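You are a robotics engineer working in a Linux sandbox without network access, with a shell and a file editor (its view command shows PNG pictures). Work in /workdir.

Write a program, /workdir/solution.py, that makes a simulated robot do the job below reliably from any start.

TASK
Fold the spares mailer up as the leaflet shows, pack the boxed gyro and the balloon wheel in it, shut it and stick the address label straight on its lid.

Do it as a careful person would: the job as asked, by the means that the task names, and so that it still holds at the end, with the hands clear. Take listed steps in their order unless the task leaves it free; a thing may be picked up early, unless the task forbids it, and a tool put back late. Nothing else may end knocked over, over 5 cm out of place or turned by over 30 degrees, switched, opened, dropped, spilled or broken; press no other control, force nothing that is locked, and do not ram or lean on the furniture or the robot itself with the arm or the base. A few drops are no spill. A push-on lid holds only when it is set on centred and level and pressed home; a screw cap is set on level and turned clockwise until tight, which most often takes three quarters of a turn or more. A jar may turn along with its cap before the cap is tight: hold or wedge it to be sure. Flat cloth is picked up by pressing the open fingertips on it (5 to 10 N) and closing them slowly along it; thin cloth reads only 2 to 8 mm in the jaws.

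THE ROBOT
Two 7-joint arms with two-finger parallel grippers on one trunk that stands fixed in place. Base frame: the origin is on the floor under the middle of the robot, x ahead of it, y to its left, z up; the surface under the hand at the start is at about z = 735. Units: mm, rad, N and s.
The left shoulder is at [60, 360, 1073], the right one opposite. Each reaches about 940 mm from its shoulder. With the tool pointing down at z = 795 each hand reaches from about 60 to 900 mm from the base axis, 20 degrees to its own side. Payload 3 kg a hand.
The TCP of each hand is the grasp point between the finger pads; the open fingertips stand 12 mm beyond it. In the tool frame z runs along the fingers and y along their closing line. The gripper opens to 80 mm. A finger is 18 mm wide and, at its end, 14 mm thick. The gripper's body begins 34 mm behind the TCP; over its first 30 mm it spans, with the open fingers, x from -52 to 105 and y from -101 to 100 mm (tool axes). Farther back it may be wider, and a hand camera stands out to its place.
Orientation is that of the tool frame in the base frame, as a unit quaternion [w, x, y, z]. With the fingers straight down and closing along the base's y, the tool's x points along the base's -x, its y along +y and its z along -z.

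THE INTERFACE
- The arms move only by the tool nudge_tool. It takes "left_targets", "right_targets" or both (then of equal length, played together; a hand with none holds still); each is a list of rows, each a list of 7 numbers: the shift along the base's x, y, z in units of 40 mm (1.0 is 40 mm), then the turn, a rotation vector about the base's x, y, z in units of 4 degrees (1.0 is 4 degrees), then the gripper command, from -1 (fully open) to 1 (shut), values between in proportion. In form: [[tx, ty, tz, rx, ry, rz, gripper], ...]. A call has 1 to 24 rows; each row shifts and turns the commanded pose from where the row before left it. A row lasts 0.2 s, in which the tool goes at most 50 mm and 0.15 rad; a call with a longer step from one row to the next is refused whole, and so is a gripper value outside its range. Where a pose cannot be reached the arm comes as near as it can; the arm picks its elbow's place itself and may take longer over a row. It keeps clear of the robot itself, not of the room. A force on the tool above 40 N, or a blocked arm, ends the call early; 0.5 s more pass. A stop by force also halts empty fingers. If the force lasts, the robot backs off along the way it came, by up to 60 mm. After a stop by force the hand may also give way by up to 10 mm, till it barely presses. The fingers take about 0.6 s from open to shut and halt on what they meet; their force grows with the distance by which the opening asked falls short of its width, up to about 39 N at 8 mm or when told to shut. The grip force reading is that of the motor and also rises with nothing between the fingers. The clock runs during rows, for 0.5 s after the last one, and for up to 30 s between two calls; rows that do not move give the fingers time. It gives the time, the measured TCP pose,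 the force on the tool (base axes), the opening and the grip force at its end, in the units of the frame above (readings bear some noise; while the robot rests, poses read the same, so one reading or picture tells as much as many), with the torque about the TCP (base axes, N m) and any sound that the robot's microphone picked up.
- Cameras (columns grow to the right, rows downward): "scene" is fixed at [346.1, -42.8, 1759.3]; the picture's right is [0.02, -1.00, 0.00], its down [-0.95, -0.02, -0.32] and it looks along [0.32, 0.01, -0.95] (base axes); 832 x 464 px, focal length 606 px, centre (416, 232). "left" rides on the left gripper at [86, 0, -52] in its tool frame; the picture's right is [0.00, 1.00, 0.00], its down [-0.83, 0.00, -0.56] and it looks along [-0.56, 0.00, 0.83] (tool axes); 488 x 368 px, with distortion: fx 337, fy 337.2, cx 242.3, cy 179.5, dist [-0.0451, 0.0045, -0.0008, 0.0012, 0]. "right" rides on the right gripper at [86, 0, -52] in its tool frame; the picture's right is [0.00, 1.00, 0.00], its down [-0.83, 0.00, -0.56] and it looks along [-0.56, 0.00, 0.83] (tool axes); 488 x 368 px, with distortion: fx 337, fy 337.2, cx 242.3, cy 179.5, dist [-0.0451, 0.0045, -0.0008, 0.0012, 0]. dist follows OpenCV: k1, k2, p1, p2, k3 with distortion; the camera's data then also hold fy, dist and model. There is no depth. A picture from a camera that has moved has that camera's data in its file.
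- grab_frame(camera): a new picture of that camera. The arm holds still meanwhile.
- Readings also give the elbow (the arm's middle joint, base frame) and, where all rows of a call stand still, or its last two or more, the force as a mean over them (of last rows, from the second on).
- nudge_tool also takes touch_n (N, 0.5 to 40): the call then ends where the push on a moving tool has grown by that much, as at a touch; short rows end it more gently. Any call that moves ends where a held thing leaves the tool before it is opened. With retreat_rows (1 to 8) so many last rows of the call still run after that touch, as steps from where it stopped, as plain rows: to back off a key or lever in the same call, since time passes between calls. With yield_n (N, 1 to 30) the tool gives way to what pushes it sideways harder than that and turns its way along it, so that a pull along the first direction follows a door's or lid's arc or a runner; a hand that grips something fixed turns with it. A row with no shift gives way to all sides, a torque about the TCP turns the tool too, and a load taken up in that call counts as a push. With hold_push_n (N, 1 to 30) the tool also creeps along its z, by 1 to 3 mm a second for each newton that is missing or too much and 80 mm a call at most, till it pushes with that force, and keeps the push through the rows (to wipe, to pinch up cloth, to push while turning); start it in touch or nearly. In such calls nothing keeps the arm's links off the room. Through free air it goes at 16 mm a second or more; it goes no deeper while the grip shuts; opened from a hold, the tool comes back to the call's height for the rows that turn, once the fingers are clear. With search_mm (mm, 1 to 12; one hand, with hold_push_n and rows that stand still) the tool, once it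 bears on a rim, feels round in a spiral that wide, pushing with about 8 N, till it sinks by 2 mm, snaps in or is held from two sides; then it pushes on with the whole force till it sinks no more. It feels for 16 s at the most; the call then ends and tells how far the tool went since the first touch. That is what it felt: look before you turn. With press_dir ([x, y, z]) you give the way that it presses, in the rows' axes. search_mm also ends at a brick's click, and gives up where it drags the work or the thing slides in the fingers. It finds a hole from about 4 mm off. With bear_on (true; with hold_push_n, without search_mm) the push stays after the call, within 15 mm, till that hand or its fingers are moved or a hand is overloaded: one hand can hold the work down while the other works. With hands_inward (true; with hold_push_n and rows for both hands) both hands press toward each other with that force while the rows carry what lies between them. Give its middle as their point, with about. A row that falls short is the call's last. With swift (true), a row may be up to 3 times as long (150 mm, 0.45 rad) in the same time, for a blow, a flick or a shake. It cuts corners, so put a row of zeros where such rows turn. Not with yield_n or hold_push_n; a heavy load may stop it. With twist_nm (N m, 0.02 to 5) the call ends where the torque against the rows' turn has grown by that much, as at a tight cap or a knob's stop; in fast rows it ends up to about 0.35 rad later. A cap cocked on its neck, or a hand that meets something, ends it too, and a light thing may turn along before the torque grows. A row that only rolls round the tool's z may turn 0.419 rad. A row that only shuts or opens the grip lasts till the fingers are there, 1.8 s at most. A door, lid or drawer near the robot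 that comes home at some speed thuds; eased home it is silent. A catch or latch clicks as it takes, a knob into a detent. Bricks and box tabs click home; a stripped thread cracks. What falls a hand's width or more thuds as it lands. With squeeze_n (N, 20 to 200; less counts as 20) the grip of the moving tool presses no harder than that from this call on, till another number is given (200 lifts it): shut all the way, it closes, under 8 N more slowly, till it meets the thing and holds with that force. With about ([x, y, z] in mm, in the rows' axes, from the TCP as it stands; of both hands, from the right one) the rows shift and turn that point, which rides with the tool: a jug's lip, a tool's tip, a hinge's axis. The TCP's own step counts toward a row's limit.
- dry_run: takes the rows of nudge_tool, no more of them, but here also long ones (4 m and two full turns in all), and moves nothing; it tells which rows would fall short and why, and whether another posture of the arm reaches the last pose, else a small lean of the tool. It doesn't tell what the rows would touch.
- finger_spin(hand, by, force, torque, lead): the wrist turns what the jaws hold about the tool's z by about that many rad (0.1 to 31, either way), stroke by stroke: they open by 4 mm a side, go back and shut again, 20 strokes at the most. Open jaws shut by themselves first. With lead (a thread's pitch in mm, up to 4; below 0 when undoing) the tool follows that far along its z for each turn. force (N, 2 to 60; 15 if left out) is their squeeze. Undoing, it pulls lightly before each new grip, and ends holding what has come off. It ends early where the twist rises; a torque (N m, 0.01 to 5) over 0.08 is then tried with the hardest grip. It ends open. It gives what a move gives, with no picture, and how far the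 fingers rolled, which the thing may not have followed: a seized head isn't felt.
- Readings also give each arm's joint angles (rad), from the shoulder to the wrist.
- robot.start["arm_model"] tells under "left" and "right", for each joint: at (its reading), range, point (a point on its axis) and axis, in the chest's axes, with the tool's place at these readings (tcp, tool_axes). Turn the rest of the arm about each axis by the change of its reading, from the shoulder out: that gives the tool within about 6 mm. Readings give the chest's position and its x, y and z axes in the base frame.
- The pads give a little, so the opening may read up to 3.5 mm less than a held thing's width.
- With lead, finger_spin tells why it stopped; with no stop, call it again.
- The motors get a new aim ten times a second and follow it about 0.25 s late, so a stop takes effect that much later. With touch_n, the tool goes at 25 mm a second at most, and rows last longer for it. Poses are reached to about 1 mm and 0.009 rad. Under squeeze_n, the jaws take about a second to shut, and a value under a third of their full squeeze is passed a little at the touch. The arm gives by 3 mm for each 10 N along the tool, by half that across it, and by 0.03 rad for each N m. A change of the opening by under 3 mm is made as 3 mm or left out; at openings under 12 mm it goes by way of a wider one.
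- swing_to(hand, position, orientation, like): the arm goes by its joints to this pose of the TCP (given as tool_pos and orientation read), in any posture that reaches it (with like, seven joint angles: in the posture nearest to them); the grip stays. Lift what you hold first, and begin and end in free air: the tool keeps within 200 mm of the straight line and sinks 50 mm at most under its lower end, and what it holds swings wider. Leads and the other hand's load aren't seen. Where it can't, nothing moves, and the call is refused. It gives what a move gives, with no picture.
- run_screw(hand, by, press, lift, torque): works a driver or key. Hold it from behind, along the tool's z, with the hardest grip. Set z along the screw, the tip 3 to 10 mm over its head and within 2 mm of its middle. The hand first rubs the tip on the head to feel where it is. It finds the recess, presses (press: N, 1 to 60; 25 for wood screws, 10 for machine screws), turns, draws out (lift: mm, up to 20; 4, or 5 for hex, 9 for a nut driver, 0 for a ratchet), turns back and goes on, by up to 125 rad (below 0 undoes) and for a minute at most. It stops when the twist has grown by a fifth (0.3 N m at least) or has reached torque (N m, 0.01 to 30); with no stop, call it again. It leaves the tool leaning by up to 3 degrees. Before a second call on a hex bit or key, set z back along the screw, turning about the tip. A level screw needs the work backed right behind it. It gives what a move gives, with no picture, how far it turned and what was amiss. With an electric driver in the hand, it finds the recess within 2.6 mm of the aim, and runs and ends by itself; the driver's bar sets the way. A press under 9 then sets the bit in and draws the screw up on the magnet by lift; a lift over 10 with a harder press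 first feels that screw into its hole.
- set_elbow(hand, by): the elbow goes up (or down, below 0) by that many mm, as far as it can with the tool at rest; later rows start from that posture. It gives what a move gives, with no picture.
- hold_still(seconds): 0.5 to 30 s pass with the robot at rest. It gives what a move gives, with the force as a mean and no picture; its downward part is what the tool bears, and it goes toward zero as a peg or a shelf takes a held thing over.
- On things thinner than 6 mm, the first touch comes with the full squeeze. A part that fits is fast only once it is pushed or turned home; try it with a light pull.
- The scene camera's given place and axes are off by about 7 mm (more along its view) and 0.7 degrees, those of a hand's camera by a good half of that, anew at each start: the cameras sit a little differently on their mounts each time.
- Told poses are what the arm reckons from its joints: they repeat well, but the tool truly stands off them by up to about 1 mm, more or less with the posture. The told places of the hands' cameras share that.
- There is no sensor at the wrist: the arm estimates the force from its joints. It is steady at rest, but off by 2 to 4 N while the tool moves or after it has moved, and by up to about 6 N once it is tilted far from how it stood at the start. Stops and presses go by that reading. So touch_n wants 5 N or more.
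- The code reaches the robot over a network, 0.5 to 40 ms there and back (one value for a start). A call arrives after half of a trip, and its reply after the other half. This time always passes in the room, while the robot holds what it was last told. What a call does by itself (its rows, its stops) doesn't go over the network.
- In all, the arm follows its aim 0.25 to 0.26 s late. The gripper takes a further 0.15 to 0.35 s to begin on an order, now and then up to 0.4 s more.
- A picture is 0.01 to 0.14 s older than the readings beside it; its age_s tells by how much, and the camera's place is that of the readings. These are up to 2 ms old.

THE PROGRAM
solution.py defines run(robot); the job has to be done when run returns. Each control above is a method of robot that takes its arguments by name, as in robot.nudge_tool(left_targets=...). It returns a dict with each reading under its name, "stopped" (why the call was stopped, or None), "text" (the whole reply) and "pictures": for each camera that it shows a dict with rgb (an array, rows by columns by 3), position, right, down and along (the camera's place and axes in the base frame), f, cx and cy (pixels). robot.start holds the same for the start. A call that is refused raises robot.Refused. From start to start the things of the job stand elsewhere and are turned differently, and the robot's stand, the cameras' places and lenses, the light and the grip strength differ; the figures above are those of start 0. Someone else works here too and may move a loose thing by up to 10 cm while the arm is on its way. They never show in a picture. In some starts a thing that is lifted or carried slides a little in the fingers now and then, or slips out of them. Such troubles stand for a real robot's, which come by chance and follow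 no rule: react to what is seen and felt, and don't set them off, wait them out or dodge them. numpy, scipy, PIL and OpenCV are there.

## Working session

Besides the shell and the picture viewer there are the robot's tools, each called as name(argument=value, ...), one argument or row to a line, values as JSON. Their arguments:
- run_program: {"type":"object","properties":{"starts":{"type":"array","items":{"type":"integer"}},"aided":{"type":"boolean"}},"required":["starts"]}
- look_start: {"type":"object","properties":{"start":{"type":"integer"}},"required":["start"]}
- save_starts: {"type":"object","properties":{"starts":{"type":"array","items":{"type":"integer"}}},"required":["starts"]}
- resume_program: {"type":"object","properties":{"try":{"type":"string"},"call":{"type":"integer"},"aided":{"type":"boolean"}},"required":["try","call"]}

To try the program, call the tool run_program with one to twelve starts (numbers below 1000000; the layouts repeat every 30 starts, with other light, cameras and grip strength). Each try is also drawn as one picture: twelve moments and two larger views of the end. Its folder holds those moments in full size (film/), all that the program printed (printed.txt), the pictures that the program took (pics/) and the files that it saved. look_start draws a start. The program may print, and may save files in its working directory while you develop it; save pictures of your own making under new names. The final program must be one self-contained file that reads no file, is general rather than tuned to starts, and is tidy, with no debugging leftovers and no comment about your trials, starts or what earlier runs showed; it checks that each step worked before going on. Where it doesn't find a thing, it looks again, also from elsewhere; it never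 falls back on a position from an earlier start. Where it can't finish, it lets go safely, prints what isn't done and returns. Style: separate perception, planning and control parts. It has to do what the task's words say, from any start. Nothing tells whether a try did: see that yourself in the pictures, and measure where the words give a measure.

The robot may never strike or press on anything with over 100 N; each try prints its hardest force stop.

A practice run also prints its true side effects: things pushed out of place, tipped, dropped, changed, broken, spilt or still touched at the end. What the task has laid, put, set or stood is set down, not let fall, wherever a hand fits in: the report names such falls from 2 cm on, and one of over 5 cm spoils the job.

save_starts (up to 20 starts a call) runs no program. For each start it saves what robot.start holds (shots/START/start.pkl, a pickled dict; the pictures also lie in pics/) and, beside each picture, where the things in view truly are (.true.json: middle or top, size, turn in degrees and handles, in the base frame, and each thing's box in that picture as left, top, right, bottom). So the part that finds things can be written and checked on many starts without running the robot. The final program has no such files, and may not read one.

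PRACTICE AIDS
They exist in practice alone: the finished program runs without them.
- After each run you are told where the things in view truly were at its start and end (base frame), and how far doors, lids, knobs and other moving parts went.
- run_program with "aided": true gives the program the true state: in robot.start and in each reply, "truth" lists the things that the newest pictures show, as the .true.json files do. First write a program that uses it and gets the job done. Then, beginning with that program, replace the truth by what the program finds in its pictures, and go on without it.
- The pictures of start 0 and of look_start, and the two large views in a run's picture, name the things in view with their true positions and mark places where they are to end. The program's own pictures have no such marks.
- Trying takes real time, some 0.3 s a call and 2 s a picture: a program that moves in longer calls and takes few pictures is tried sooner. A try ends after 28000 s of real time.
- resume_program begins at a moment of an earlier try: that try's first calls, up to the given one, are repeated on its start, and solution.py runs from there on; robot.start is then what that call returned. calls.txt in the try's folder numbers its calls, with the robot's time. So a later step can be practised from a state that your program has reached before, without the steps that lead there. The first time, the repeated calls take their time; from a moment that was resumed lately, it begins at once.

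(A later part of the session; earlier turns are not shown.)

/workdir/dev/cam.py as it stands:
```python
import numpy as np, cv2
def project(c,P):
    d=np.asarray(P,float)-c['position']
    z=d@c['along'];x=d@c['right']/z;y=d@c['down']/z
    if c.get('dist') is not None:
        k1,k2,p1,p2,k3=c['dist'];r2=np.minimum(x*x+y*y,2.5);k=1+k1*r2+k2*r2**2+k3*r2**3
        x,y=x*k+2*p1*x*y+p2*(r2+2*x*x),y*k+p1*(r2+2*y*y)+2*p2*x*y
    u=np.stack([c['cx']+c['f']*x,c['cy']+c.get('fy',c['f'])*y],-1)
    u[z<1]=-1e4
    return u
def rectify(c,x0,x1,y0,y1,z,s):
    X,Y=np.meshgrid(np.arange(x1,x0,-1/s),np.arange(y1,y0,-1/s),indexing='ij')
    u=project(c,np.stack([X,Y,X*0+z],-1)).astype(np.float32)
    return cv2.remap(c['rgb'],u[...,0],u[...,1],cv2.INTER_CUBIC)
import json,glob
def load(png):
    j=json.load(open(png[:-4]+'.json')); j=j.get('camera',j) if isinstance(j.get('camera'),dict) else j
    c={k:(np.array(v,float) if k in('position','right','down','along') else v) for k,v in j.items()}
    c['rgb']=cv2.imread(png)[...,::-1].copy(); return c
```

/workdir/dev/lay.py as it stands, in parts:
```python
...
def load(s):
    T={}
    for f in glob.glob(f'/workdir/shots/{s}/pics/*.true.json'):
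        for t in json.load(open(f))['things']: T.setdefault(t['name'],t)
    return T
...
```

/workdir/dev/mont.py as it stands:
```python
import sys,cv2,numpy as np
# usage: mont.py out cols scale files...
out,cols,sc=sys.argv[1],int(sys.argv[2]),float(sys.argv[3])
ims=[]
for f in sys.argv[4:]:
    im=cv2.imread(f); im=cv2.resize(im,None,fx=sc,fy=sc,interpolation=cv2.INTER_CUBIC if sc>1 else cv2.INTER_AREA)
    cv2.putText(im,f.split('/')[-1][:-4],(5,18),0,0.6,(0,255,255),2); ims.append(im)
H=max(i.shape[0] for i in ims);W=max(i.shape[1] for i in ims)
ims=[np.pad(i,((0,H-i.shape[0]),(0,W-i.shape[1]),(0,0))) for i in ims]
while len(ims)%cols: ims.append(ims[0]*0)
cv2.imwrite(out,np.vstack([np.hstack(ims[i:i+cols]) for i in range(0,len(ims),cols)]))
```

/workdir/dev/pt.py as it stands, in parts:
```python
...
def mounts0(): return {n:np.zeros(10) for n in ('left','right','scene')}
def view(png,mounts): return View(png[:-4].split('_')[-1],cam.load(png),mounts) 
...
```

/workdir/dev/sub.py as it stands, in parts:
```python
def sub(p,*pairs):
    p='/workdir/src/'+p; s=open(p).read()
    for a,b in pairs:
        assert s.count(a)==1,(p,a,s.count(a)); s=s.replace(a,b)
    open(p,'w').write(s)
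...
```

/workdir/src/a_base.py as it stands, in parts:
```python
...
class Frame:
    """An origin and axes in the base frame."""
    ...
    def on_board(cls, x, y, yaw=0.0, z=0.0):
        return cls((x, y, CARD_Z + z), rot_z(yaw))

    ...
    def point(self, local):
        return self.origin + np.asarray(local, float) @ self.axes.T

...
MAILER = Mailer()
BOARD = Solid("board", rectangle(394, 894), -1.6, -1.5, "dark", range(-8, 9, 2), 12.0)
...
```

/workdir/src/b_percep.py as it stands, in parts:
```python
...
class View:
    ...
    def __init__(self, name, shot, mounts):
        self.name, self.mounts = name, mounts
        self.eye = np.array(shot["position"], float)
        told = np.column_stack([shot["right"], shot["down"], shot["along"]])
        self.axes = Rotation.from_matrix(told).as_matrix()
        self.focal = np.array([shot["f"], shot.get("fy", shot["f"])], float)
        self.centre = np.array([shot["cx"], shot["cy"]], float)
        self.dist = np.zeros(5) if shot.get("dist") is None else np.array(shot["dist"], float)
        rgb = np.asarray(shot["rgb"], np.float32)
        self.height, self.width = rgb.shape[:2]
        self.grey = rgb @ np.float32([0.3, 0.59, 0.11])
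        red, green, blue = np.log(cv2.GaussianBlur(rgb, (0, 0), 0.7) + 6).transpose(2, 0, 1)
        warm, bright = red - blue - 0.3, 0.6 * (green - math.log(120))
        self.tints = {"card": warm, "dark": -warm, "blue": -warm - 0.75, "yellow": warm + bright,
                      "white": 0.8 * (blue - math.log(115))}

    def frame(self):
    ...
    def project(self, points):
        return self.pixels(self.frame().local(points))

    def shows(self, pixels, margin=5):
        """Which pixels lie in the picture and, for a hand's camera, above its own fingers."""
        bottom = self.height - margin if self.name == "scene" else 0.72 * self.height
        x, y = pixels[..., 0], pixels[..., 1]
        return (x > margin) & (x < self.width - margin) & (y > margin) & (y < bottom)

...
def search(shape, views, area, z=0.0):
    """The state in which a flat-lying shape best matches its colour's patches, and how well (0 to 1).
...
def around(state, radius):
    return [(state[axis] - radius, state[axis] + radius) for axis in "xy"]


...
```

```bash
cd /workdir; cat build.py; cat dev/hooks.py; cat dev/rv.py; cat dev/lg.sh; cat dev/sub.py; ls runs | tail -30; ls shots | wc -l; nproc
```

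```text
# usage: build.py final | dev [stop step] | resume RUNDIR step [stop step]
import sys,glob,pickle,base64
a=sys.argv[1:]; s=''.join(open(f).read() for f in sorted(glob.glob('/workdir/src/*.py')))
if a[0]!='final':
    s+=open('/workdir/dev/hooks.py').read(); stop=None; res='None'
    if a[0]=='resume':
        d=glob.glob('/workdir/runs/'+a[1]+'/**/dev.pkl',recursive=True)[0]; S=pickle.load(open(d,'rb'))['states']; k=[n for n in S if a[2] in n][0]
        res='pickle.loads(base64.b64decode(%r))'%base64.b64encode(S[k]); print('resume',k,'call',pickle.loads(S[k])['n']); stop=a[3] if len(a)>3 else None
    elif len(a)>1: stop=a[1]
    s+='_STOP=%r\n_RESUME=%s\n'%(stop,res)
compile(s,'solution.py','exec'); open('/workdir/solution.py','w').write(s)


# ---- dev hooks (practice only)
import pickle,base64,sys,traceback,time
np.set_printoptions(precision=1,suppress=True,linewidth=200)
_SH={'front wall':'F','back wall':'B','lid':'lid','left front ear':'LFe','right front ear':'RFe','left back ear':'LBe','right back ear':'RBe','left outer wall':'Lo','left wall top':'Lt','left inner wall':'Li','right outer wall':'Ro','right wall top':'Rt','right inner wall':'Ri','left lid wing':'Lw','right lid wing':'Rw','tuck flap':'T'}
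_D=dict(n=0,T={},log=[],pics=[],fits=[],states={},ang={},calls=[])
def _log(*a): _D['log'].append(' '.join(str(x) for x in a))
def _where():
    f=sys._getframe(2); out=[]
    while f:
        if isinstance(f.f_locals.get('self'),Job) and f.f_code.co_name!='<lambda>' and f.f_code.co_name[0] not in '<_': out.append('%s:%d'%(f.f_code.co_name,f.f_lineno-f.f_code.co_firstlineno))
        f=f.f_back
    return out[-1] if out else '-'
def _truth(r):
    for t in r.get('truth',[]): _D['T'][t['name']]=t
    return {t['name']:t for t in r.get('truth',[])}
def _start(r): return r.start if 'arm_model' in r.start else {**_RESUME['start'],**r.start}
class _Robot:
    def __init__(s,r): s.r=r; s.L={h:Linkage(_start(r),h) for h in HANDS}; s.start=_start(r); s.Refused=r.Refused; _truth(r.start)
    def __getattr__(s,n):
        def f(**k):
            r=getattr(s.r,n)(**k); _D['n']+=1; T=_truth(r)
            if n=='grab_frame': r['pictures'][k['camera']]['n']=_D['n']; return r
            if 'clock' not in r: return r
            m=T.get('spares mailer'); ang={_SH.get(x[14:],x[14:]):t['now'] for x,t in sorted(T.items()) if 'now' in t}
            ch=' '.join('%s=%.0f'%(a,v) for a,v in ang.items() if abs(v-_D['ang'].get(a,0))>1.5)
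            for a,v in ang.items():
                if abs(v-_D['ang'].get(a,0))>1.5: _D['ang'][a]=v
            it=' '.join('%s%s'%(x[-5:],[int(c) for c in T[x]['centre']]+[int(T[x]['yaw']+90),T[x]['tilt']]) for x in ('boxed gyro','balloon wheel','address label') if x in T and _D.get(x)!=(T[x]['centre'],T[x]['yaw']) and not _D.update({x:(T[x]['centre'],T[x]['yaw'])}))
            hs=[h for h in HANDS if h+'_targets' in k or k.get('hand')==h]
            _log('%d t%.0f %s %s'%(_D['n'],r['clock'],_where(),''.join(h[0] for h in hs) or 'w'),('%d,%d,%d y%g t%g'%(*m['centre'],m['yaw']+90,m['tilt'])) if m else '-',ch,it,'|',
                 ' '.join('%s%s w%.0f'%(h[0],str(np.round(r[h+'_wrist_force']).astype(int).tolist()).replace(' ',''),r[h+'_gripper_width'])+(' s%.0f'%s.L[h].forward(r[h+'_joint angles'])[1] if h in hs else '')+(' q6=%.2f'%r[h+'_joint angles'][5] if r[h+'_joint angles'][5]<0.35 else '') for h in HANDS),r.get('sound') or '',('STOP '+r['stopped'][:110]) if r['stopped'] else '')
            _D['last']=r; _D['calls'].append(dict(n=_D['n'],name=n,args=k,where=_where(),stopped=r['stopped'],**{x:r[x] for x in r if x.startswith(('left_','right_'))}))
            return r
        return f
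_vi=View.__init__
def _vinit(s,name,shot,mounts): _vi(s,name,shot,mounts); s.n=shot.get('n',0)
View.__init__=_vinit
_fi=Fit.__init__
def _finit(s,shape,guess,spread,views,reach=12.0,cameras=()):
    _fi(s,shape,guess,spread,views,reach,cameras)
    t=_D['T'].get({'mailer':'spares mailer'}.get(getattr(shape,'name',''),getattr(shape,'name','')))
    err=np.array([s.state['x']-t['centre'][0],s.state['y']-t['centre'][1],(s.state['yaw']-t['yaw'])%180-90]) if t and 'x' in s.state else None
    if not any(f.name=="<listcomp>" or "refits" in (f.line or "") for f in traceback.extract_stack()[-3:]): _log('   FIT',getattr(shape,'name',''),[v.n for v in views],'err',err,'sup %.2f n%d'%(s.support(),len(s.names)),' '.join('%s=%.1f(%.1f)'%(k,s.state[k],s.error[k]) for k in spread))
    _D['fits'].append(dict(n=_D['n'],shape=getattr(shape,'name',''),guess=dict(guess),spread=dict(spread),views=[(v.n,v.name) for v in views],reach=reach,state=dict(s.state),mounts={k:v.copy() for k,v in views[0].mounts.items()},truth=dict(_D['T'])))
Fit.__init__=_finit
_find=find
def find(shape,views,area,z=0.0):
    st,sc=search(shape,views,area,z); r=_find(shape,views,area,z); t=_D['T'].get(shape.name)
    _log('   FIND',shape.name,[v.n for v in views],'score %.2f'%sc,'none' if r is None else '')
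    if r is None and z==CARD and t and all(lo<c<hi for (lo,hi),c in zip(area,t['centre'])): _log('   MISSED IN BOX')
    return r
_fa=flap_angle
def flap_angle(state,flap,views):
    r=_fa(state,flap,views); _log('   FLAP',flap,r); return r
_steps=Job.steps
def _devsteps(job):
    out=[]; names=[n for n,_ in _steps(job)]
    first=names.index(_RESUME['step']) if _RESUME else 0
    if _RESUME:
        job.__dict__.update({k:(Frame(*v) if k=='station' and v else v) for k,v in _RESUME['job'].items()}); job.arms.aim={h:Pose(*p) for h,p in _RESUME['aim'].items()}
        _D['n']=_RESUME['n']; job.arms.reading=dict(job.arms.reading)
    for name,step in _steps(job)[first:]:
        def go(name=name,step=step):
            if name==_STOP: raise Trouble('dev stop')
            _log('==',name,'after call',_D['n'])
            _D['states'][name]=pickle.dumps(dict(step=name,n=_D['n'],start={k:job.arms.robot.start[k] for k in ('arm_model','chest position','chest axes')},aim={h:tuple(p) for h,p in job.arms.aim.items()},job={k:((v.origin,v.axes) if k=='station' and v else v) for k,v in job.__dict__.items() if k!='arms'}))
            step()
        out.append((name,go))
    return out
Job.steps=_devsteps
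_run=run
def run(robot):
    try: _run(_Robot(robot))
    except Exception: _log(traceback.format_exc()); print(traceback.format_exc()[-400:])
    r=_D.get('last')
    if r: _log('END',_D['ang'],[(r[h+'_elbow'],r[h+'_joint angles']) for h in HANDS])
    open('log.txt','w').write('\n'.join(_D['log'])+'\n'); pickle.dump(dict(fits=_D['fits'],states=_D['states'],calls=_D['calls']),open('dev.pkl','wb'))
# views and fits of a run
from pt import *
import pickle
def load_run(name):
    D=pickle.load(open(f'/workdir/runs/{name}/dev.pkl','rb'))
    P=[p for p in sorted(glob.glob(f'/workdir/runs/{name}/pics/*.png')) if '/000_' not in p]
    return D,P
def shot_calls(D):
    used={c['n'] for c in D['calls']}; first=min(used)
    return [n for n in range(first,max(used)+5) if n not in used]
def views_of(D,P,fit):
    S=shot_calls(D); m={k:v.copy() for k,v in fit['mounts'].items()}
    pngs=[P[S.index(n)] for n,_ in fit['views']]
    return [view(p,m) for p in pngs],pngs
def paint(v,png,e,f):
    im=cv2.imread(png); 
    for st,col in ((e,(0,255,0)),(f,(0,0,255))):
        cv2.drawContours(im,cv2.findContours(silhouette(MAILER,st,v),cv2.RETR_LIST,cv2.CHAIN_APPROX_NONE)[0],-1,col,1)
    return im
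#!/bin/bash
# lg.sh RUN from-pattern [n lines]
grep -A${3:-60} -m1 "$2" /workdir/runs/$1/log.txt | grep -v "^[0-9]* t[0-9]* [a-z_]*:[0-9]* w [-0-9,]* y[-0-9]* t[0-9]*   |" | sed 's/gyro\[[^]]*\]//; s/wheel\[[^]]*\]//; s/  */ /g; s/lock_side_wall/lsw/; s/the commanded po.*//' | cut -c1-${4:-170}
def sub(p,*pairs):
    p='/workdir/src/'+p; s=open(p).read()
    for a,b in pairs:
        assert s.count(a)==1,(p,a,s.count(a)); s=s.replace(a,b)
    open(p,'w').write(s)
def cut(p,a,b,new=''):
    p='/workdir/src/'+p; s=open(p).read(); i=s.index(a); j=s.index(b,i) if b else len(s); open(p,'w').write(s[:i]+new+s[j:])
060_start0
060_start19
060_start22
060_start3
061_start0
061_start19
061_start22
061_start3
062_start0
063_start0
063_start19
063_start22
063_start3
064_start0
065_start1
065_start19
065_start22
065_start3
066_start1
066_start19
066_start33
066_start52
067_start1
067_start12
067_start26
067_start28
067_start33
067_start52
067_start7
067_start9
30
2
```

```bash
cd /workdir; cat dev/pt.py | head -60; ls runs/067_start7/pics; ls shots/7 shots/7/pics; head -30 runs/067_start7/log.txt | cut -c1-200; ls runs | wc -l
```

```text
import sys,glob,json,time
sys.path.insert(0,'/workdir/dev')
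import cam
for f in sorted(glob.glob('/workdir/src/[a-c]_*.py')): exec(compile(open(f).read(),f,'exec'))
np.set_printoptions(precision=2,suppress=True,linewidth=200)
def mounts0(): return {n:np.zeros(10) for n in ('left','right','scene')}
def view(png,mounts): return View(png[:-4].split('_')[-1],cam.load(png),mounts) 
def overlay(fit,pngs,sc=1.0):
    out=[];i=0
    for o,p in zip(fit.outlines,pngs):
        im=cv2.resize(cv2.imread(p),None,fx=sc,fy=sc,interpolation=cv2.INTER_CUBIC)
        for px,m in zip(o.pixels,fit.matched[i:i+len(o.pixels)]): cv2.circle(im,tuple(np.round((px+.5)*sc-.5).astype(int)),1,(0,255,0) if m else (0,0,255),-1)
        i+=len(o.pixels); cv2.putText(im,p.split('/')[-1][:-4],(5,15),0,0.5,(0,255,255),1); out.append(im)
    return out
def sheet(ims,cols,path='/workdir/tmp/a.png'):
    H=max(i.shape[0] for i in ims);W=max(i.shape[1] for i in ims)
    ims=[np.pad(i,((0,H-i.shape[0]),(0,W-i.shape[1]),(0,0))) for i in ims]
    while len(ims)%cols: ims.append(ims[0]*0)
    cv2.imwrite(path,np.vstack([np.hstack(ims[i:i+cols]) for i in range(0,len(ims),cols)]))
TRUE={1:(572,-71,13),4:(572,-120,0),9:(572,80,0),19:(565,96,0),22:(576,-51,-4),28:(565,-5,0)}
000_left.json
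000_left.png
000_right.json
000_right.png
000_scene.json
000_scene.png
003_left.json
003_left.png
004_right.json
004_right.png
008_left.json
008_left.png
009_right.json
009_right.png
012_left.json
012_left.png
013_right.json
013_right.png
017_left.json
017_left.png
018_right.json
018_right.png
shots/7:
pics
start.pkl

shots/7/pics:
000_left.json
000_left.png
000_left.true.json
000_right.json
000_right.png
000_right.true.json
000_scene.json
000_scene.png
000_scene.true.json
== finding the things after call 0
1 t2 survey:4 lr 561,-114,748 y0 t0   gyro[707, 183, 755, 15, 0] wheel[552, 171, 755, 35, 0] label[649, -459, 822, 0, 0] | l[0,-1,-1] w80 s0 r[-2,1,0] w80 s1  
2 t3 survey:4 w 561,-114,748 y0 t0   | l[-1,-1,-1] w80 r[-3,2,0] w80  
5 t5 survey:4 lr 561,-114,748 y0 t0   | l[-1,0,0] w80 s1 r[-2,2,1] w80 s4  
6 t6 survey:4 w 561,-114,748 y0 t0   | l[-1,0,0] w80 r[-3,3,1] w80  
9 t8 survey:4 lr 561,-114,748 y0 t0   | l[0,-1,0] w80 s0 r[-1,3,2] w80 s1  
10 t9 survey:4 w 561,-114,748 y0 t0   | l[0,-1,0] w80 r[-1,3,2] w80  
13 t10 survey:4 lr 561,-114,748 y0 t0   | l[0,0,0] w80 s0 r[-1,1,1] w80 s0  
14 t11 survey:4 w 561,-114,748 y0 t0   | l[0,0,0] w80 r[0,2,0] w80  
17 t13 give_up:4 l 561,-114,748 y0 t0   | l[1,0,0] w80 s0 r[0,2,0] w80  
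18 t14 give_up:5 l 561,-114,748 y0 t0   | l[1,0,0] w80 s0 r[-1,2,0] w80  
19 t15 give_up:4 r 561,-114,748 y0 t0   | l[1,0,1] w80 r[-1,3,0] w80 s0  
20 t16 give_up:5 r 561,-114,748 y0 t0   | l[1,0,1] w80 r[-2,3,0] w80 s0  
END {} [([154.1, 326.2, 1383.9], [0.328, 0.056, 0.019, 1.988, 0.117, 1.428, 0.312]), ([154.1, -328.0, 1383.9], [0.223, 0.054, 0.127, 1.986, 0.108, 1.429, 0.319])]
91
```

```bash
cd /workdir/dev; cat > t30.py <<'EOF'
from pt import *
# colour of card and board in each start's hand pictures (start poses)
def stats(png):
    tj=json.load(open(png[:-4]+'.true.json')) if 0 else None
for s in range(30):
    out=[]
    for name in ('left','right'):
        png=f'/workdir/shots/{s}/pics/000_{name}.png'
        v=view(png,mounts0())
        T=json.load(open(f'/workdir/shots/{s}/pics/000_scene.true.json'))
        T=T if isinstance(T,list) else T.get('things',T)
        m=[t for t in T if t['name']=='spares mailer'][0]
        F=Frame.on_board(m['centre'][0],m['centre'][1],m['yaw']+90)
        rgb=cv2.GaussianBlur(cv2.imread(png)[...,::-1].astype(np.float32),(0,0),1.5)
        def col(pts):
            px=v.project(F.point(pts)); ok=v.shows(px)
            if ok.sum()<10: return np.full(3,np.nan)
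            p=np.round(px[ok]).astype(int); return np.median(rgb[p[:,1],p[:,0]],0)
        card=col(np.array([(u,w,1.5) for u in range(-100,210,10) for w in range(-75,76,10)]))
        board=col(np.array([(u,sg*w,-1.5) for u in range(-100,200,10) for w in range(245,290,10) for sg in (1,-1)]))
        L=lambda c: np.log(c[0]+6)-np.log(c[2]+6)
        med=np.median(rgb[:260].reshape(-1,3),0)
        out.append('%s card %s %.2f board %s %.2f'%(name[0],card.round(0),L(card),board.round(0),L(board)))
    print(s,' | '.join(out))
EOF
python3 t30.py
```

```text
0 l card [171. 133.  89.] 0.63 board [70. 67. 61.] 0.12 | r card [208. 156. 101.] 0.69 board [93. 86. 76.] 0.19
1 l card [227. 187. 139.] 0.48 board [86. 85. 83.] 0.04 | r card [213. 173. 127.] 0.50 board [60. 59. 57.] 0.04
2 l card [176. 145. 101.] 0.53 board [68. 69. 66.] 0.02 | r card [177. 145. 106.] 0.50 board [53. 54. 54.] -0.01
3 l card [225. 187. 132.] 0.51 board [86. 87. 83.] 0.03 | r card [187. 149. 102.] 0.58 board [85. 82. 77.] 0.10
4 l card [182. 148. 107.] 0.51 board [74. 74. 72.] 0.02 | r card [212. 173. 124.] 0.52 board [88. 86. 83.] 0.05
5 l card [195. 163. 128.] 0.41 board [80. 83. 87.] -0.08 | r card [161. 134. 104.] 0.41 board [29. 29. 31.] -0.04
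6 l card [173. 143. 108.] 0.46 board [72. 74. 75.] -0.03 | r card [196. 163. 119.] 0.48 board [94. 95. 95.] -0.01
7 l card [175. 153. 123.] 0.34 board [58. 63. 68.] -0.15 | r card [189. 170. 138.] 0.30 board [81. 88. 96.] -0.16
8 l card [201. 170. 127.] 0.44 board [82. 86. 87.] -0.05 | r card [167. 136.  96.] 0.53 board [37. 37. 35.] 0.05
9 l card [220. 188. 142.] 0.42 board [80. 83. 84.] -0.05 | r card [156. 129.  93.] 0.49 board [25. 25. 24.] 0.01
10 l card [182. 163. 130.] 0.33 board [64. 71. 77.] -0.18 | r card [145. 120.  92.] 0.43 board [29. 29. 30.] -0.03
11 l card [232. 192. 142.] 0.47 board [ 99. 101. 100.] -0.00 | r card [170. 138.  99.] 0.52 board [78. 78. 75.] 0.04
12 l card [209. 169. 121.] 0.52 board [78. 77. 73.] 0.06 | r card [208. 164. 114.] 0.58 board [79. 74. 70.] 0.12
13 l card [177. 142. 100.] 0.55 board [71. 69. 66.] 0.06 | r card [158. 129.  94.] 0.50 board [49. 49. 50.] -0.01
14 l card [209. 167. 112.] 0.60 board [82. 82. 76.] 0.08 | r card [148. 118.  83.] 0.55 board [65. 65. 63.] 0.03
15 l card [211. 177. 137.] 0.42 board [69. 73. 75.] -0.08 | r card [177. 152. 117.] 0.40 board [58. 61. 63.] -0.08
16 l card [212. 169. 122.] 0.53 board [80. 79. 77.] 0.04 | r card [134. 111.  80.] 0.49 board [40. 41. 40.] -0.00
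17 l card [181. 146. 104.] 0.54 board [69. 70. 67.] 0.03 | r card [175. 149. 108.] 0.47 board [50. 52. 51.] -0.01
18 l card [226. 193. 152.] 0.39 board [86. 88. 90.] -0.05 | r card [220. 185. 143.] 0.42 board [71. 71. 72.] -0.02
19 l card [197. 161. 113.] 0.53 board [75. 75. 71.] 0.06 | r card [218. 168. 112.] 0.64 board [77. 71. 63.] 0.18
20 l card [224. 189. 142.] 0.44 board [76. 81. 81.] -0.06 | r card [175. 141. 102.] 0.52 board [68. 67. 65.] 0.04
21 l card [250. 202. 147.] 0.52 board [95. 94. 93.] 0.02 | r card [174. 147. 111.] 0.43 board [80. 83. 86.] -0.07
22 l card [nan nan nan] nan board [87. 85. 81.] 0.07 | r card [164. 134.  97.] 0.50 board [58. 59. 60.] -0.02
23 l card [168. 136.  99.] 0.50 board [71. 70. 69.] 0.03 | r card [118.  93.  69.] 0.50 board [58. 57. 57.] 0.01
24 l card [202. 172. 131.] 0.42 board [76. 78. 78.] -0.03 | r card [164. 127.  89.] 0.58 board [74. 69. 65.] 0.12
25 l card [220. 196. 150.] 0.37 board [ 96. 100. 100.] -0.04 | r card [188. 155. 110.] 0.52 board [94. 94. 90.] 0.04
26 l card [198. 165. 119.] 0.49 board [78. 80. 76.] 0.02 | r card [175. 150. 112.] 0.43 board [76. 79. 79.] -0.03
27 l card [218. 178. 137.] 0.45 board [81. 87. 89.] -0.08 | r card [206. 170. 132.] 0.43 board [38. 38. 38.] -0.02
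28 l card [162. 136.  97.] 0.49 board [62. 64. 62.] 0.00 | r card [145. 121.  85.] 0.51 board [24. 24. 22.] 0.06
29 l card [201. 168. 127.] 0.44 board [77. 79. 79.] -0.03 | r card [171. 145. 111.] 0.41 board [45. 47. 49.] -0.06
```

```bash
cd /workdir/dev; python3 mont.py /workdir/tmp/a.png 4 0.7 /workdir/shots/{7,0,10,19}/pics/000_left.png /workdir/shots/{7,0,10,19}/pics/000_right.png /workdir/runs/067_start7/pics/{003_left,004_right,008_left,009_right}.png
```

```text
(no output)
```

View /workdir/tmp/a.png

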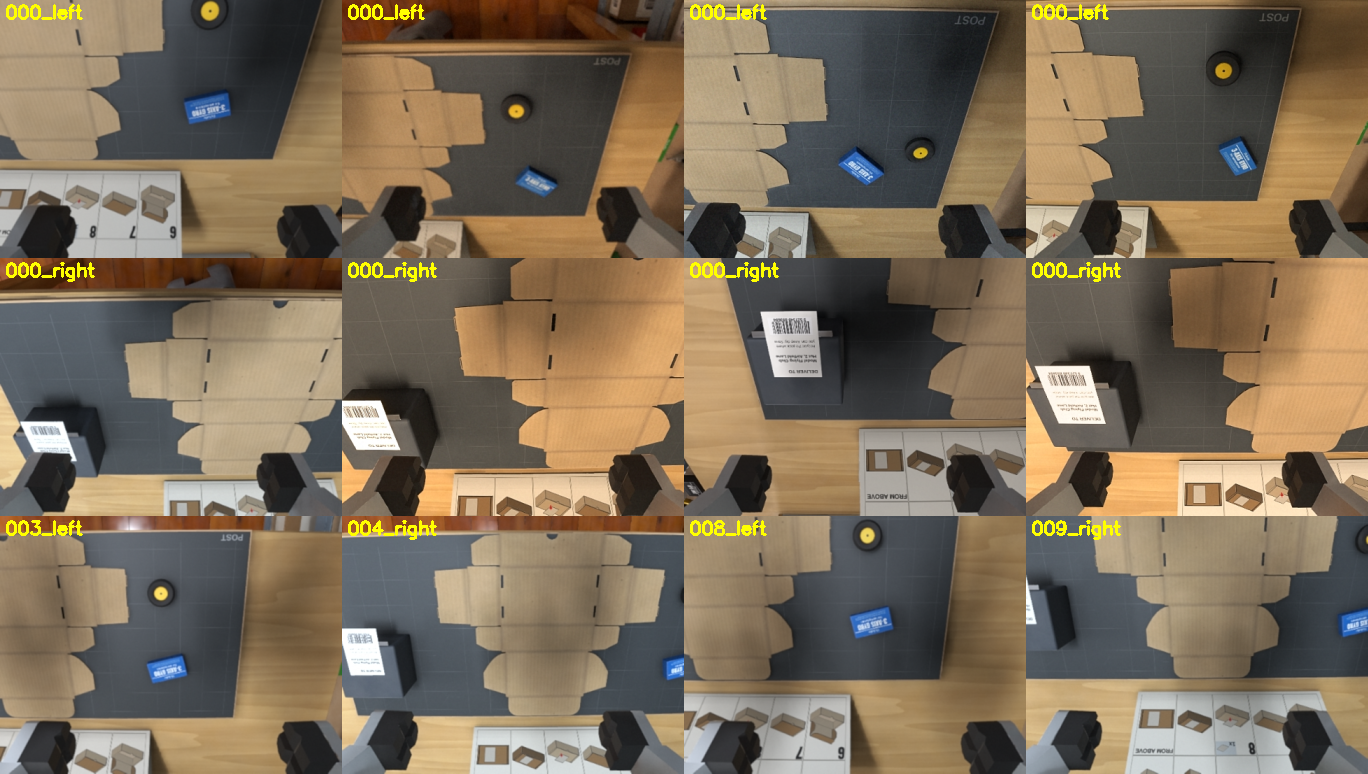

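```bash
cd /workdir/dev; cat > t31.py <<'EOF'
from pt import *
def est(png):
    rgb=cv2.imread(png)[...,::-1].astype(np.float32)
    r,g,b=np.log(cv2.GaussianBlur(rgb,(0,0),1.5)+6).transpose(2,0,1)
    w=(r-b)[:265]; G=g[:265]
    c=np.percentile(w,15)
    c0=c
    for _ in range(3): c=np.median(w[np.abs(w-c)<0.2])
    return c0,c,np.exp(np.percentile(G[w>c+0.3],75)) if (w>c+0.3).any() else 0
for run in ('067_start7','067_start1','067_start9','066_start19','067_start28','067_start33','067_start52'):
    for cam_ in ('left','right'):
        P=sorted(glob.glob(f'/workdir/runs/{run}/pics/*_{cam_}.png'))
        E=[est(p) for p in P]
        print(run,cam_[0],' '.join('%.0f'%(100*e[1]) for e in E)); print('      lvl',' '.join('%.0f'%e[2] for e in E))
EOF
python3 t31.py
```

```text
067_start7 l -12 -12 -13 -12 -12
      lvl 158 132 141 142 115
067_start7 r -16 -16 -16 -16 -16
      lvl 175 154 159 174 144
067_start1 l 5 5 5 5 6 4 5 6 5 5 6 6 6 6 6 5 6 7 5 9 7 6 6 6 5 6 6 6 6 5 6
      lvl 190 147 188 193 176 180 201 198 197 168 179 158 153 179 97 120 0 102 119 135 109 90 95 127 177 168 134 166 162 176 164
067_start1 r 3 3 3 3 3 6 3 3 3 4 3 3 3 3 4 4 3 4 3 2 2 3 2 2 3 3 4
      lvl 217 145 141 158 146 113 164 153 138 152 122 123 155 138 124 135 162 140 208 148 197 218 139 180 172 146 120
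067_start9 l -5 -4 -3 -3 -4 -4 -4 -2 -2 -2 -2 -2 -2 -3 -2 -3 -3 -2 0 -3 -3 -2 -3 -2 -2 -2 -2 -3 -3 -2 -2 -2 -2 -3 -3
      lvl 180 175 173 173 163 146 195 162 197 170 162 150 140 159 107 118 90 113 121 112 0 103 123 147 98 91 83 127 165 167 115 143 145 176 160
067_start9 r 0 1 1 -0 1 2 -0 -0 -0 0 -0 -0 0 0 0 0 -0 0 -0 -1 -1 -2 -0 0
      lvl 139 166 116 135 125 111 129 116 112 117 107 105 125 123 109 109 135 117 164 128 124 148 134 103
066_start19 l 7 8 8 8 8 6 7 10 8 9 9 9 9 8 9 8 9 9 8 9 9 9 9 8 8 9 9 9 9 8 9
      lvl 160 160 166 163 150 161 153 191 159 162 145 137 140 144 70 111 97 87 110 133 91 80 69 95 143 149 107 125 125 142 152
066_start19 r 18 19 19 18 18 21 18 18 18 19 18 18 19 19 19 19 19 19 18 17 18 19 18 18
      lvl 175 201 146 173 150 132 156 144 130 126 128 117 143 143 119 111 153 116 197 151 183 182 139 107
067_start28 l 1 1 2 1 1 -1 1 2 1 1 2 2 2 2 2 1 2 3 1 5 1 4 3 2 1 1 1 1 2 3 3 2 2
      lvl 141 141 164 157 145 148 151 174 155 137 139 130 124 121 68 109 192 84 105 130 98 127 78 65 68 98 122 134 111 115 121 124 128
067_start28 r 4 2 2 2 2 6 2 2 2 3 2 2 2 2 3 3 2 3 2 1 2 2 2 2
      lvl 144 137 114 131 106 101 138 124 112 115 101 107 126 128 114 114 136 111 174 139 137 146 127 113
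067_start33 l 5 5 6 6 6 5 6 7 6 6 6 6 6 6 6 6 8 7 6 8 7 6 6 6 6 6 6 7 7 6 6
      lvl 143 104 143 145 141 136 144 160 136 132 121 133 103 126 73 99 0 83 96 115 83 67 84 95 125 124 104 121 107 122 121
067_start33 r 1 0 1 0 1 3 0 0 0 1 0 0 1 1 1 1 1 1 0 -1 -0 -1 1 1
      lvl 141 126 133 140 127 96 135 135 133 123 110 104 126 113 105 104 137 125 205 147 165 165 118 120
067_start52 l 13 13 14 14 13 14 13 14 15 14 14 14 14 14 14 14 13 14 15 14 16 15 14 14 14 14 14 14 14 14 14 14
      lvl 181 162 188 195 180 189 157 184 191 190 155 177 168 156 155 87 133 0 99 128 146 100 92 86 107 160 155 145 140 149 174 167
067_start52 r 19 19 19 20 19 20 24 19 19 19 19 19 19 20 20 19 19 20 19 19 17 18 19 19 19
      lvl 210 169 132 142 143 161 127 157 147 137 145 120 116 136 131 140 138 150 147 232 183 179 173 138 131
```

```bash
cd /workdir; grep -h -A1 "FIND\|FIT address\|FIT boxed\|FIT balloon" runs/067_start{1,9,28,33,52}/log.txt runs/066_start19/log.txt | grep "FIND" | awk '{print $2,$3,$(NF-1),$NF}' | sort | uniq -c | awk '{printf "%s ",$0; if(NR%3==0)print ""}' ; echo; grep -h "FIT address" runs/067_start{1,9,28,33,52}/log.txt runs/066_start19/log.txt | cut -c1-150 | head -50
```

```text
      2 address label 0.02 none       4 address label 0.03 none       1 address label 0.43 none 
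      1 address label score 0.52       1 address label score 0.53       1 address label score 0.54 
      1 address label score 0.55       1 address label score 0.60       1 address label score 0.64 
      1 address label score 0.73       1 address label score 0.76       1 address label score 0.78 
      1 address label score 0.79       2 address label score 0.80       2 address label score 0.82 
      2 address label score 0.85       2 address label score 0.87       1 address label score 0.88 
      1 address label score 0.89       1 balloon wheel 0.09 none       2 balloon wheel score 0.83 
      1 balloon wheel score 0.84       1 balloon wheel score 0.85       1 balloon wheel score 0.86 
      1 balloon wheel score 0.87       1 balloon wheel score 0.88       2 balloon wheel score 0.89 
      1 balloon wheel score 0.90       1 balloon wheel score 0.91       3 balloon wheel score 0.92 
      3 balloon wheel score 0.93       1 balloon wheel score 0.94       1 balloon wheel score 0.95 
      1 board [3, score 0.39       1 board [3, score 0.42       1 board [3, score 0.45 
      1 board [3, score 0.49       1 board [3, score 0.52       1 board [3, score 0.53 
      2 boxed gyro 0.00 none       1 boxed gyro score 0.54       1 boxed gyro score 0.58 
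      2 boxed gyro score 0.62       1 boxed gyro score 0.63       2 boxed gyro score 0.66 
      1 boxed gyro score 0.67       1 boxed gyro score 0.68       3 boxed gyro score 0.69 
      2 boxed gyro score 0.71       2 boxed gyro score 0.72       2 boxed gyro score 0.73 
      1 boxed gyro score 0.78       1 boxed gyro score 0.83 
   FIT address label [313] err [ 0.3 -1.5 -0.2] sup 1.00 n136 x=650.3(0.2) y=-251.5(0.1) yaw=-0.2(0.2)
   FIT address label [317] err [ 1.7 -1.2  0.2] sup 1.00 n108 x=651.7(0.1) y=-251.2(0.2) yaw=0.2(0.3)
   FIT address label [321] err [2.  0.1 1.1] sup 0.73 n59 x=652.0(0.6) y=-249.9(0.3) yaw=1.1(0.8)
   FIT address label [332] err None sup 1.00 n35 along=-1.5(1.2) across=-0.3(2.2) turn=0.1(0.6) droop=6.4(3.6)
   FIT address label [346] err [-1.4  0.2 -0.6] sup 0.88 n136 x=538.6(0.2) y=86.2(0.1) yaw=2.4(0.3)
   FIT address label [361] err [-1.5  1.  -0.5] sup 0.88 n136 x=539.5(0.2) y=86.0(0.1) yaw=2.5(0.3)
```

```bash
cd /workdir; for r in 067_start1 067_start9 067_start28 067_start33 067_start52 066_start19; do echo $r; grep "FIND address\|FIT address\|FIT board" runs/$r/log.txt | cut -c1-110; done
```

```text
067_start1
   FIND address label [321] score 0.85 
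   FIND address label [325] score 0.78 
   FIND address label [329] score 0.43 none
   FIND address label [333] score 0.88 
   FIND address label [337] score 0.79 
   FIND address label [342] score 0.52 
   FIND address label [349] score 0.02 none
067_start9
   FIND address label [329] score 0.73 
   FIND address label [333] score 0.87 
   FIND address label [337] score 0.60 
   FIND address label [344] score 0.03 none
067_start28
   FIND address label [321] score 0.76 
   FIND address label [325] score 0.85 
   FIND address label [329] score 0.64 
   FIND address label [336] score 0.02 none
067_start33
   FIND address label [313] score 0.87 
   FIND address label [317] score 0.82 
   FIND address label [321] score 0.54 
   FIND address label [328] score 0.03 none
067_start52
   FIND address label [331] score 0.89 
   FIND address label [335] score 0.80 
   FIND address label [339] score 0.53 
   FIND address label [346] score 0.03 none
066_start19
   FIT board [3, 4, 7, 8, 11, 12, 15, 16] err None sup 0.68 n677 x=648.6(0.1) y=93.4(0.2) yaw=-0.1(0.0)
   FIT address label [313] err [ 0.3 -1.5 -0.2] sup 1.00 n136 x=650.3(0.2) y=-251.5(0.1) yaw=-0.2(0.2)
   FIND address label [313] score 0.80 
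   FIT address label [317] err [ 1.7 -1.2  0.2] sup 1.00 n108 x=651.7(0.1) y=-251.2(0.2) yaw=0.2(0.3)
   FIND address label [317] score 0.82 
   FIT address label [321] err [2.  0.1 1.1] sup 0.73 n59 x=652.0(0.6) y=-249.9(0.3) yaw=1.1(0.8)
   FIND address label [321] score 0.55 
   FIND address label [328] score 0.03 none
   FIT address label [332] err None sup 1.00 n35 along=-1.5(1.2) across=-0.3(2.2) turn=0.1(0.6) droop=6.4(3.6)
   FIT address label [346] err [-1.4  0.2 -0.6] sup 0.88 n136 x=538.6(0.2) y=86.2(0.1) yaw=2.4(0.3)
   FIT address label [361] err [-1.5  1.  -0.5] sup 0.88 n136 x=539.5(0.2) y=86.0(0.1) yaw=2.5(0.3)
```

```bash
cd /workdir/dev; python3 - <<'EOF'
from sub import *
sub('b_percep.py',
('''        warm, bright = red - blue - 0.3, 0.6 * (green - math.log(120))
        self.tints = {"card": warm, "dark": -warm, "blue": -warm - 0.75, "yellow": warm + bright,
                      "white": 0.8 * (blue - math.log(115))}
''','''        warm, bright = red - blue - self.colour_cast(red - blue) - 0.25, 0.6 * (green - math.log(120))
        self.tints = {"card": warm, "dark": -warm, "blue": -warm - 0.7, "yellow": warm + bright,
                      "white": 0.8 * (blue - math.log(110))}

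    @staticmethod
    def colour_cast(warmth):
        """How warm this camera shows grey things: the board is the coolest large surface in any picture."""
        cast = np.percentile(warmth[warmth > -0.4], 15)
        for _ in range(3):
            cast = np.median(warmth[np.abs(warmth - cast) < 0.2])
        return cast
'''))
EOF
cat > t32.py <<'EOF'
from rv import *
import re
runs=sorted(glob.glob('/workdir/runs/06[5-7]_start*'))+sorted(glob.glob('/workdir/runs/063_start*'))
for r in runs:
    P=[p for p in sorted(glob.glob(r+'/pics/*.png')) if '/000_' not in p][:8]
    if len(P)<8: continue
    m=mounts0(); V=[view(p,m) for p in P]
    t=time.time()
    s2=search(MAILER,V[:2],((430,900),(-650,650)))
    b=search(BOARD,V,around(s2[0],200))
    print(r[-12:],'mailer %.2f'%s2[1],{k:round(float(x)) for k,x in s2[0].items()},'board %.2f'%b[1],{k:round(float(x)) for k,x in b[0].items()},'%.1fs'%(time.time()-t))
EOF
python3 t32.py
```

```text
s/065_start1 mailer 0.57 {'x': 574, 'y': -74, 'z': 0, 'yaw': 12} board 0.53 {'x': 650, 'y': -58, 'z': 0, 'yaw': 0} 0.2s
/065_start19 mailer 0.51 {'x': 566, 'y': 98, 'z': 0, 'yaw': 0} board 0.38 {'x': 654, 'y': 102, 'z': 0, 'yaw': 0} 0.1s
/065_start22 mailer 0.58 {'x': 574, 'y': -50, 'z': 0, 'yaw': -3} board 0.53 {'x': 646, 'y': -10, 'z': 0, 'yaw': 0} 0.1s
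s/065_start3 mailer 0.49 {'x': 570, 'y': -142, 'z': 0, 'yaw': 0} board 0.38 {'x': 650, 'y': -146, 'z': 0, 'yaw': 0} 0.1s
s/066_start1 mailer 0.57 {'x': 574, 'y': -74, 'z': 0, 'yaw': 12} board 0.52 {'x': 650, 'y': -58, 'z': 0, 'yaw': 0} 0.1s
/066_start19 mailer 0.51 {'x': 566, 'y': 98, 'z': 0, 'yaw': 0} board 0.38 {'x': 654, 'y': 102, 'z': 0, 'yaw': 0} 0.1s
/066_start33 mailer 0.48 {'x': 566, 'y': -142, 'z': 0, 'yaw': 0} board 0.36 {'x': 650, 'y': -150, 'z': 0, 'yaw': 0} 0.1s
/066_start52 mailer 0.54 {'x': 578, 'y': -50, 'z': 0, 'yaw': -3} board 0.53 {'x': 642, 'y': -10, 'z': 0, 'yaw': 0} 0.1s
s/067_start1 mailer 0.57 {'x': 574, 'y': -74, 'z': 0, 'yaw': 12} board 0.53 {'x': 650, 'y': -58, 'z': 0, 'yaw': 0} 0.1s
/067_start12 mailer 0.44 {'x': 558, 'y': -66, 'z': 0, 'yaw': 0} board 0.36 {'x': 642, 'y': -82, 'z': 0, 'yaw': 0} 0.1s
/067_start26 mailer 0.44 {'x': 570, 'y': 62, 'z': 0, 'yaw': 0} board 0.52 {'x': 654, 'y': 58, 'z': 0, 'yaw': 0} 0.1s
/067_start28 mailer 0.44 {'x': 566, 'y': -2, 'z': 0, 'yaw': 0} board 0.41 {'x': 646, 'y': 2, 'z': 0, 'yaw': 0} 0.1s
/067_start33 mailer 0.48 {'x': 566, 'y': -142, 'z': 0, 'yaw': 0} board 0.36 {'x': 650, 'y': -150, 'z': 0, 'yaw': 0} 0.1s
/067_start52 mailer 0.54 {'x': 574, 'y': -50, 'z': 0, 'yaw': -3} board 0.52 {'x': 642, 'y': -10, 'z': 0, 'yaw': 0} 0.1s
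s/067_start7 mailer 0.55 {'x': 554, 'y': -118, 'z': 0, 'yaw': 0} board 0.62 {'x': 638, 'y': -114, 'z': 0, 'yaw': 0} 0.1s
s/067_start9 mailer 0.51 {'x': 570, 'y': 78, 'z': 0, 'yaw': 0} board 0.45 {'x': 654, 'y': 74, 'z': 0, 'yaw': 0} 0.1s
s/063_start0 mailer 0.43 {'x': 618, 'y': -2, 'z': 0, 'yaw': 0} board 0.45 {'x': 702, 'y': -10, 'z': 0, 'yaw': 0} 0.1s
/063_start19 mailer 0.51 {'x': 566, 'y': 98, 'z': 0, 'yaw': 0} board 0.38 {'x': 654, 'y': 102, 'z': 0, 'yaw': 0} 0.1s
/063_start22 mailer 0.58 {'x': 574, 'y': -50, 'z': 0, 'yaw': -3} board 0.53 {'x': 646, 'y': -10, 'z': 0, 'yaw': 0} 0.1s
s/063_start3 mailer 0.50 {'x': 570, 'y': -142, 'z': 0, 'yaw': 0} board 0.39 {'x': 650, 'y': -146, 'z': 0, 'yaw': 0} 0.2s
```

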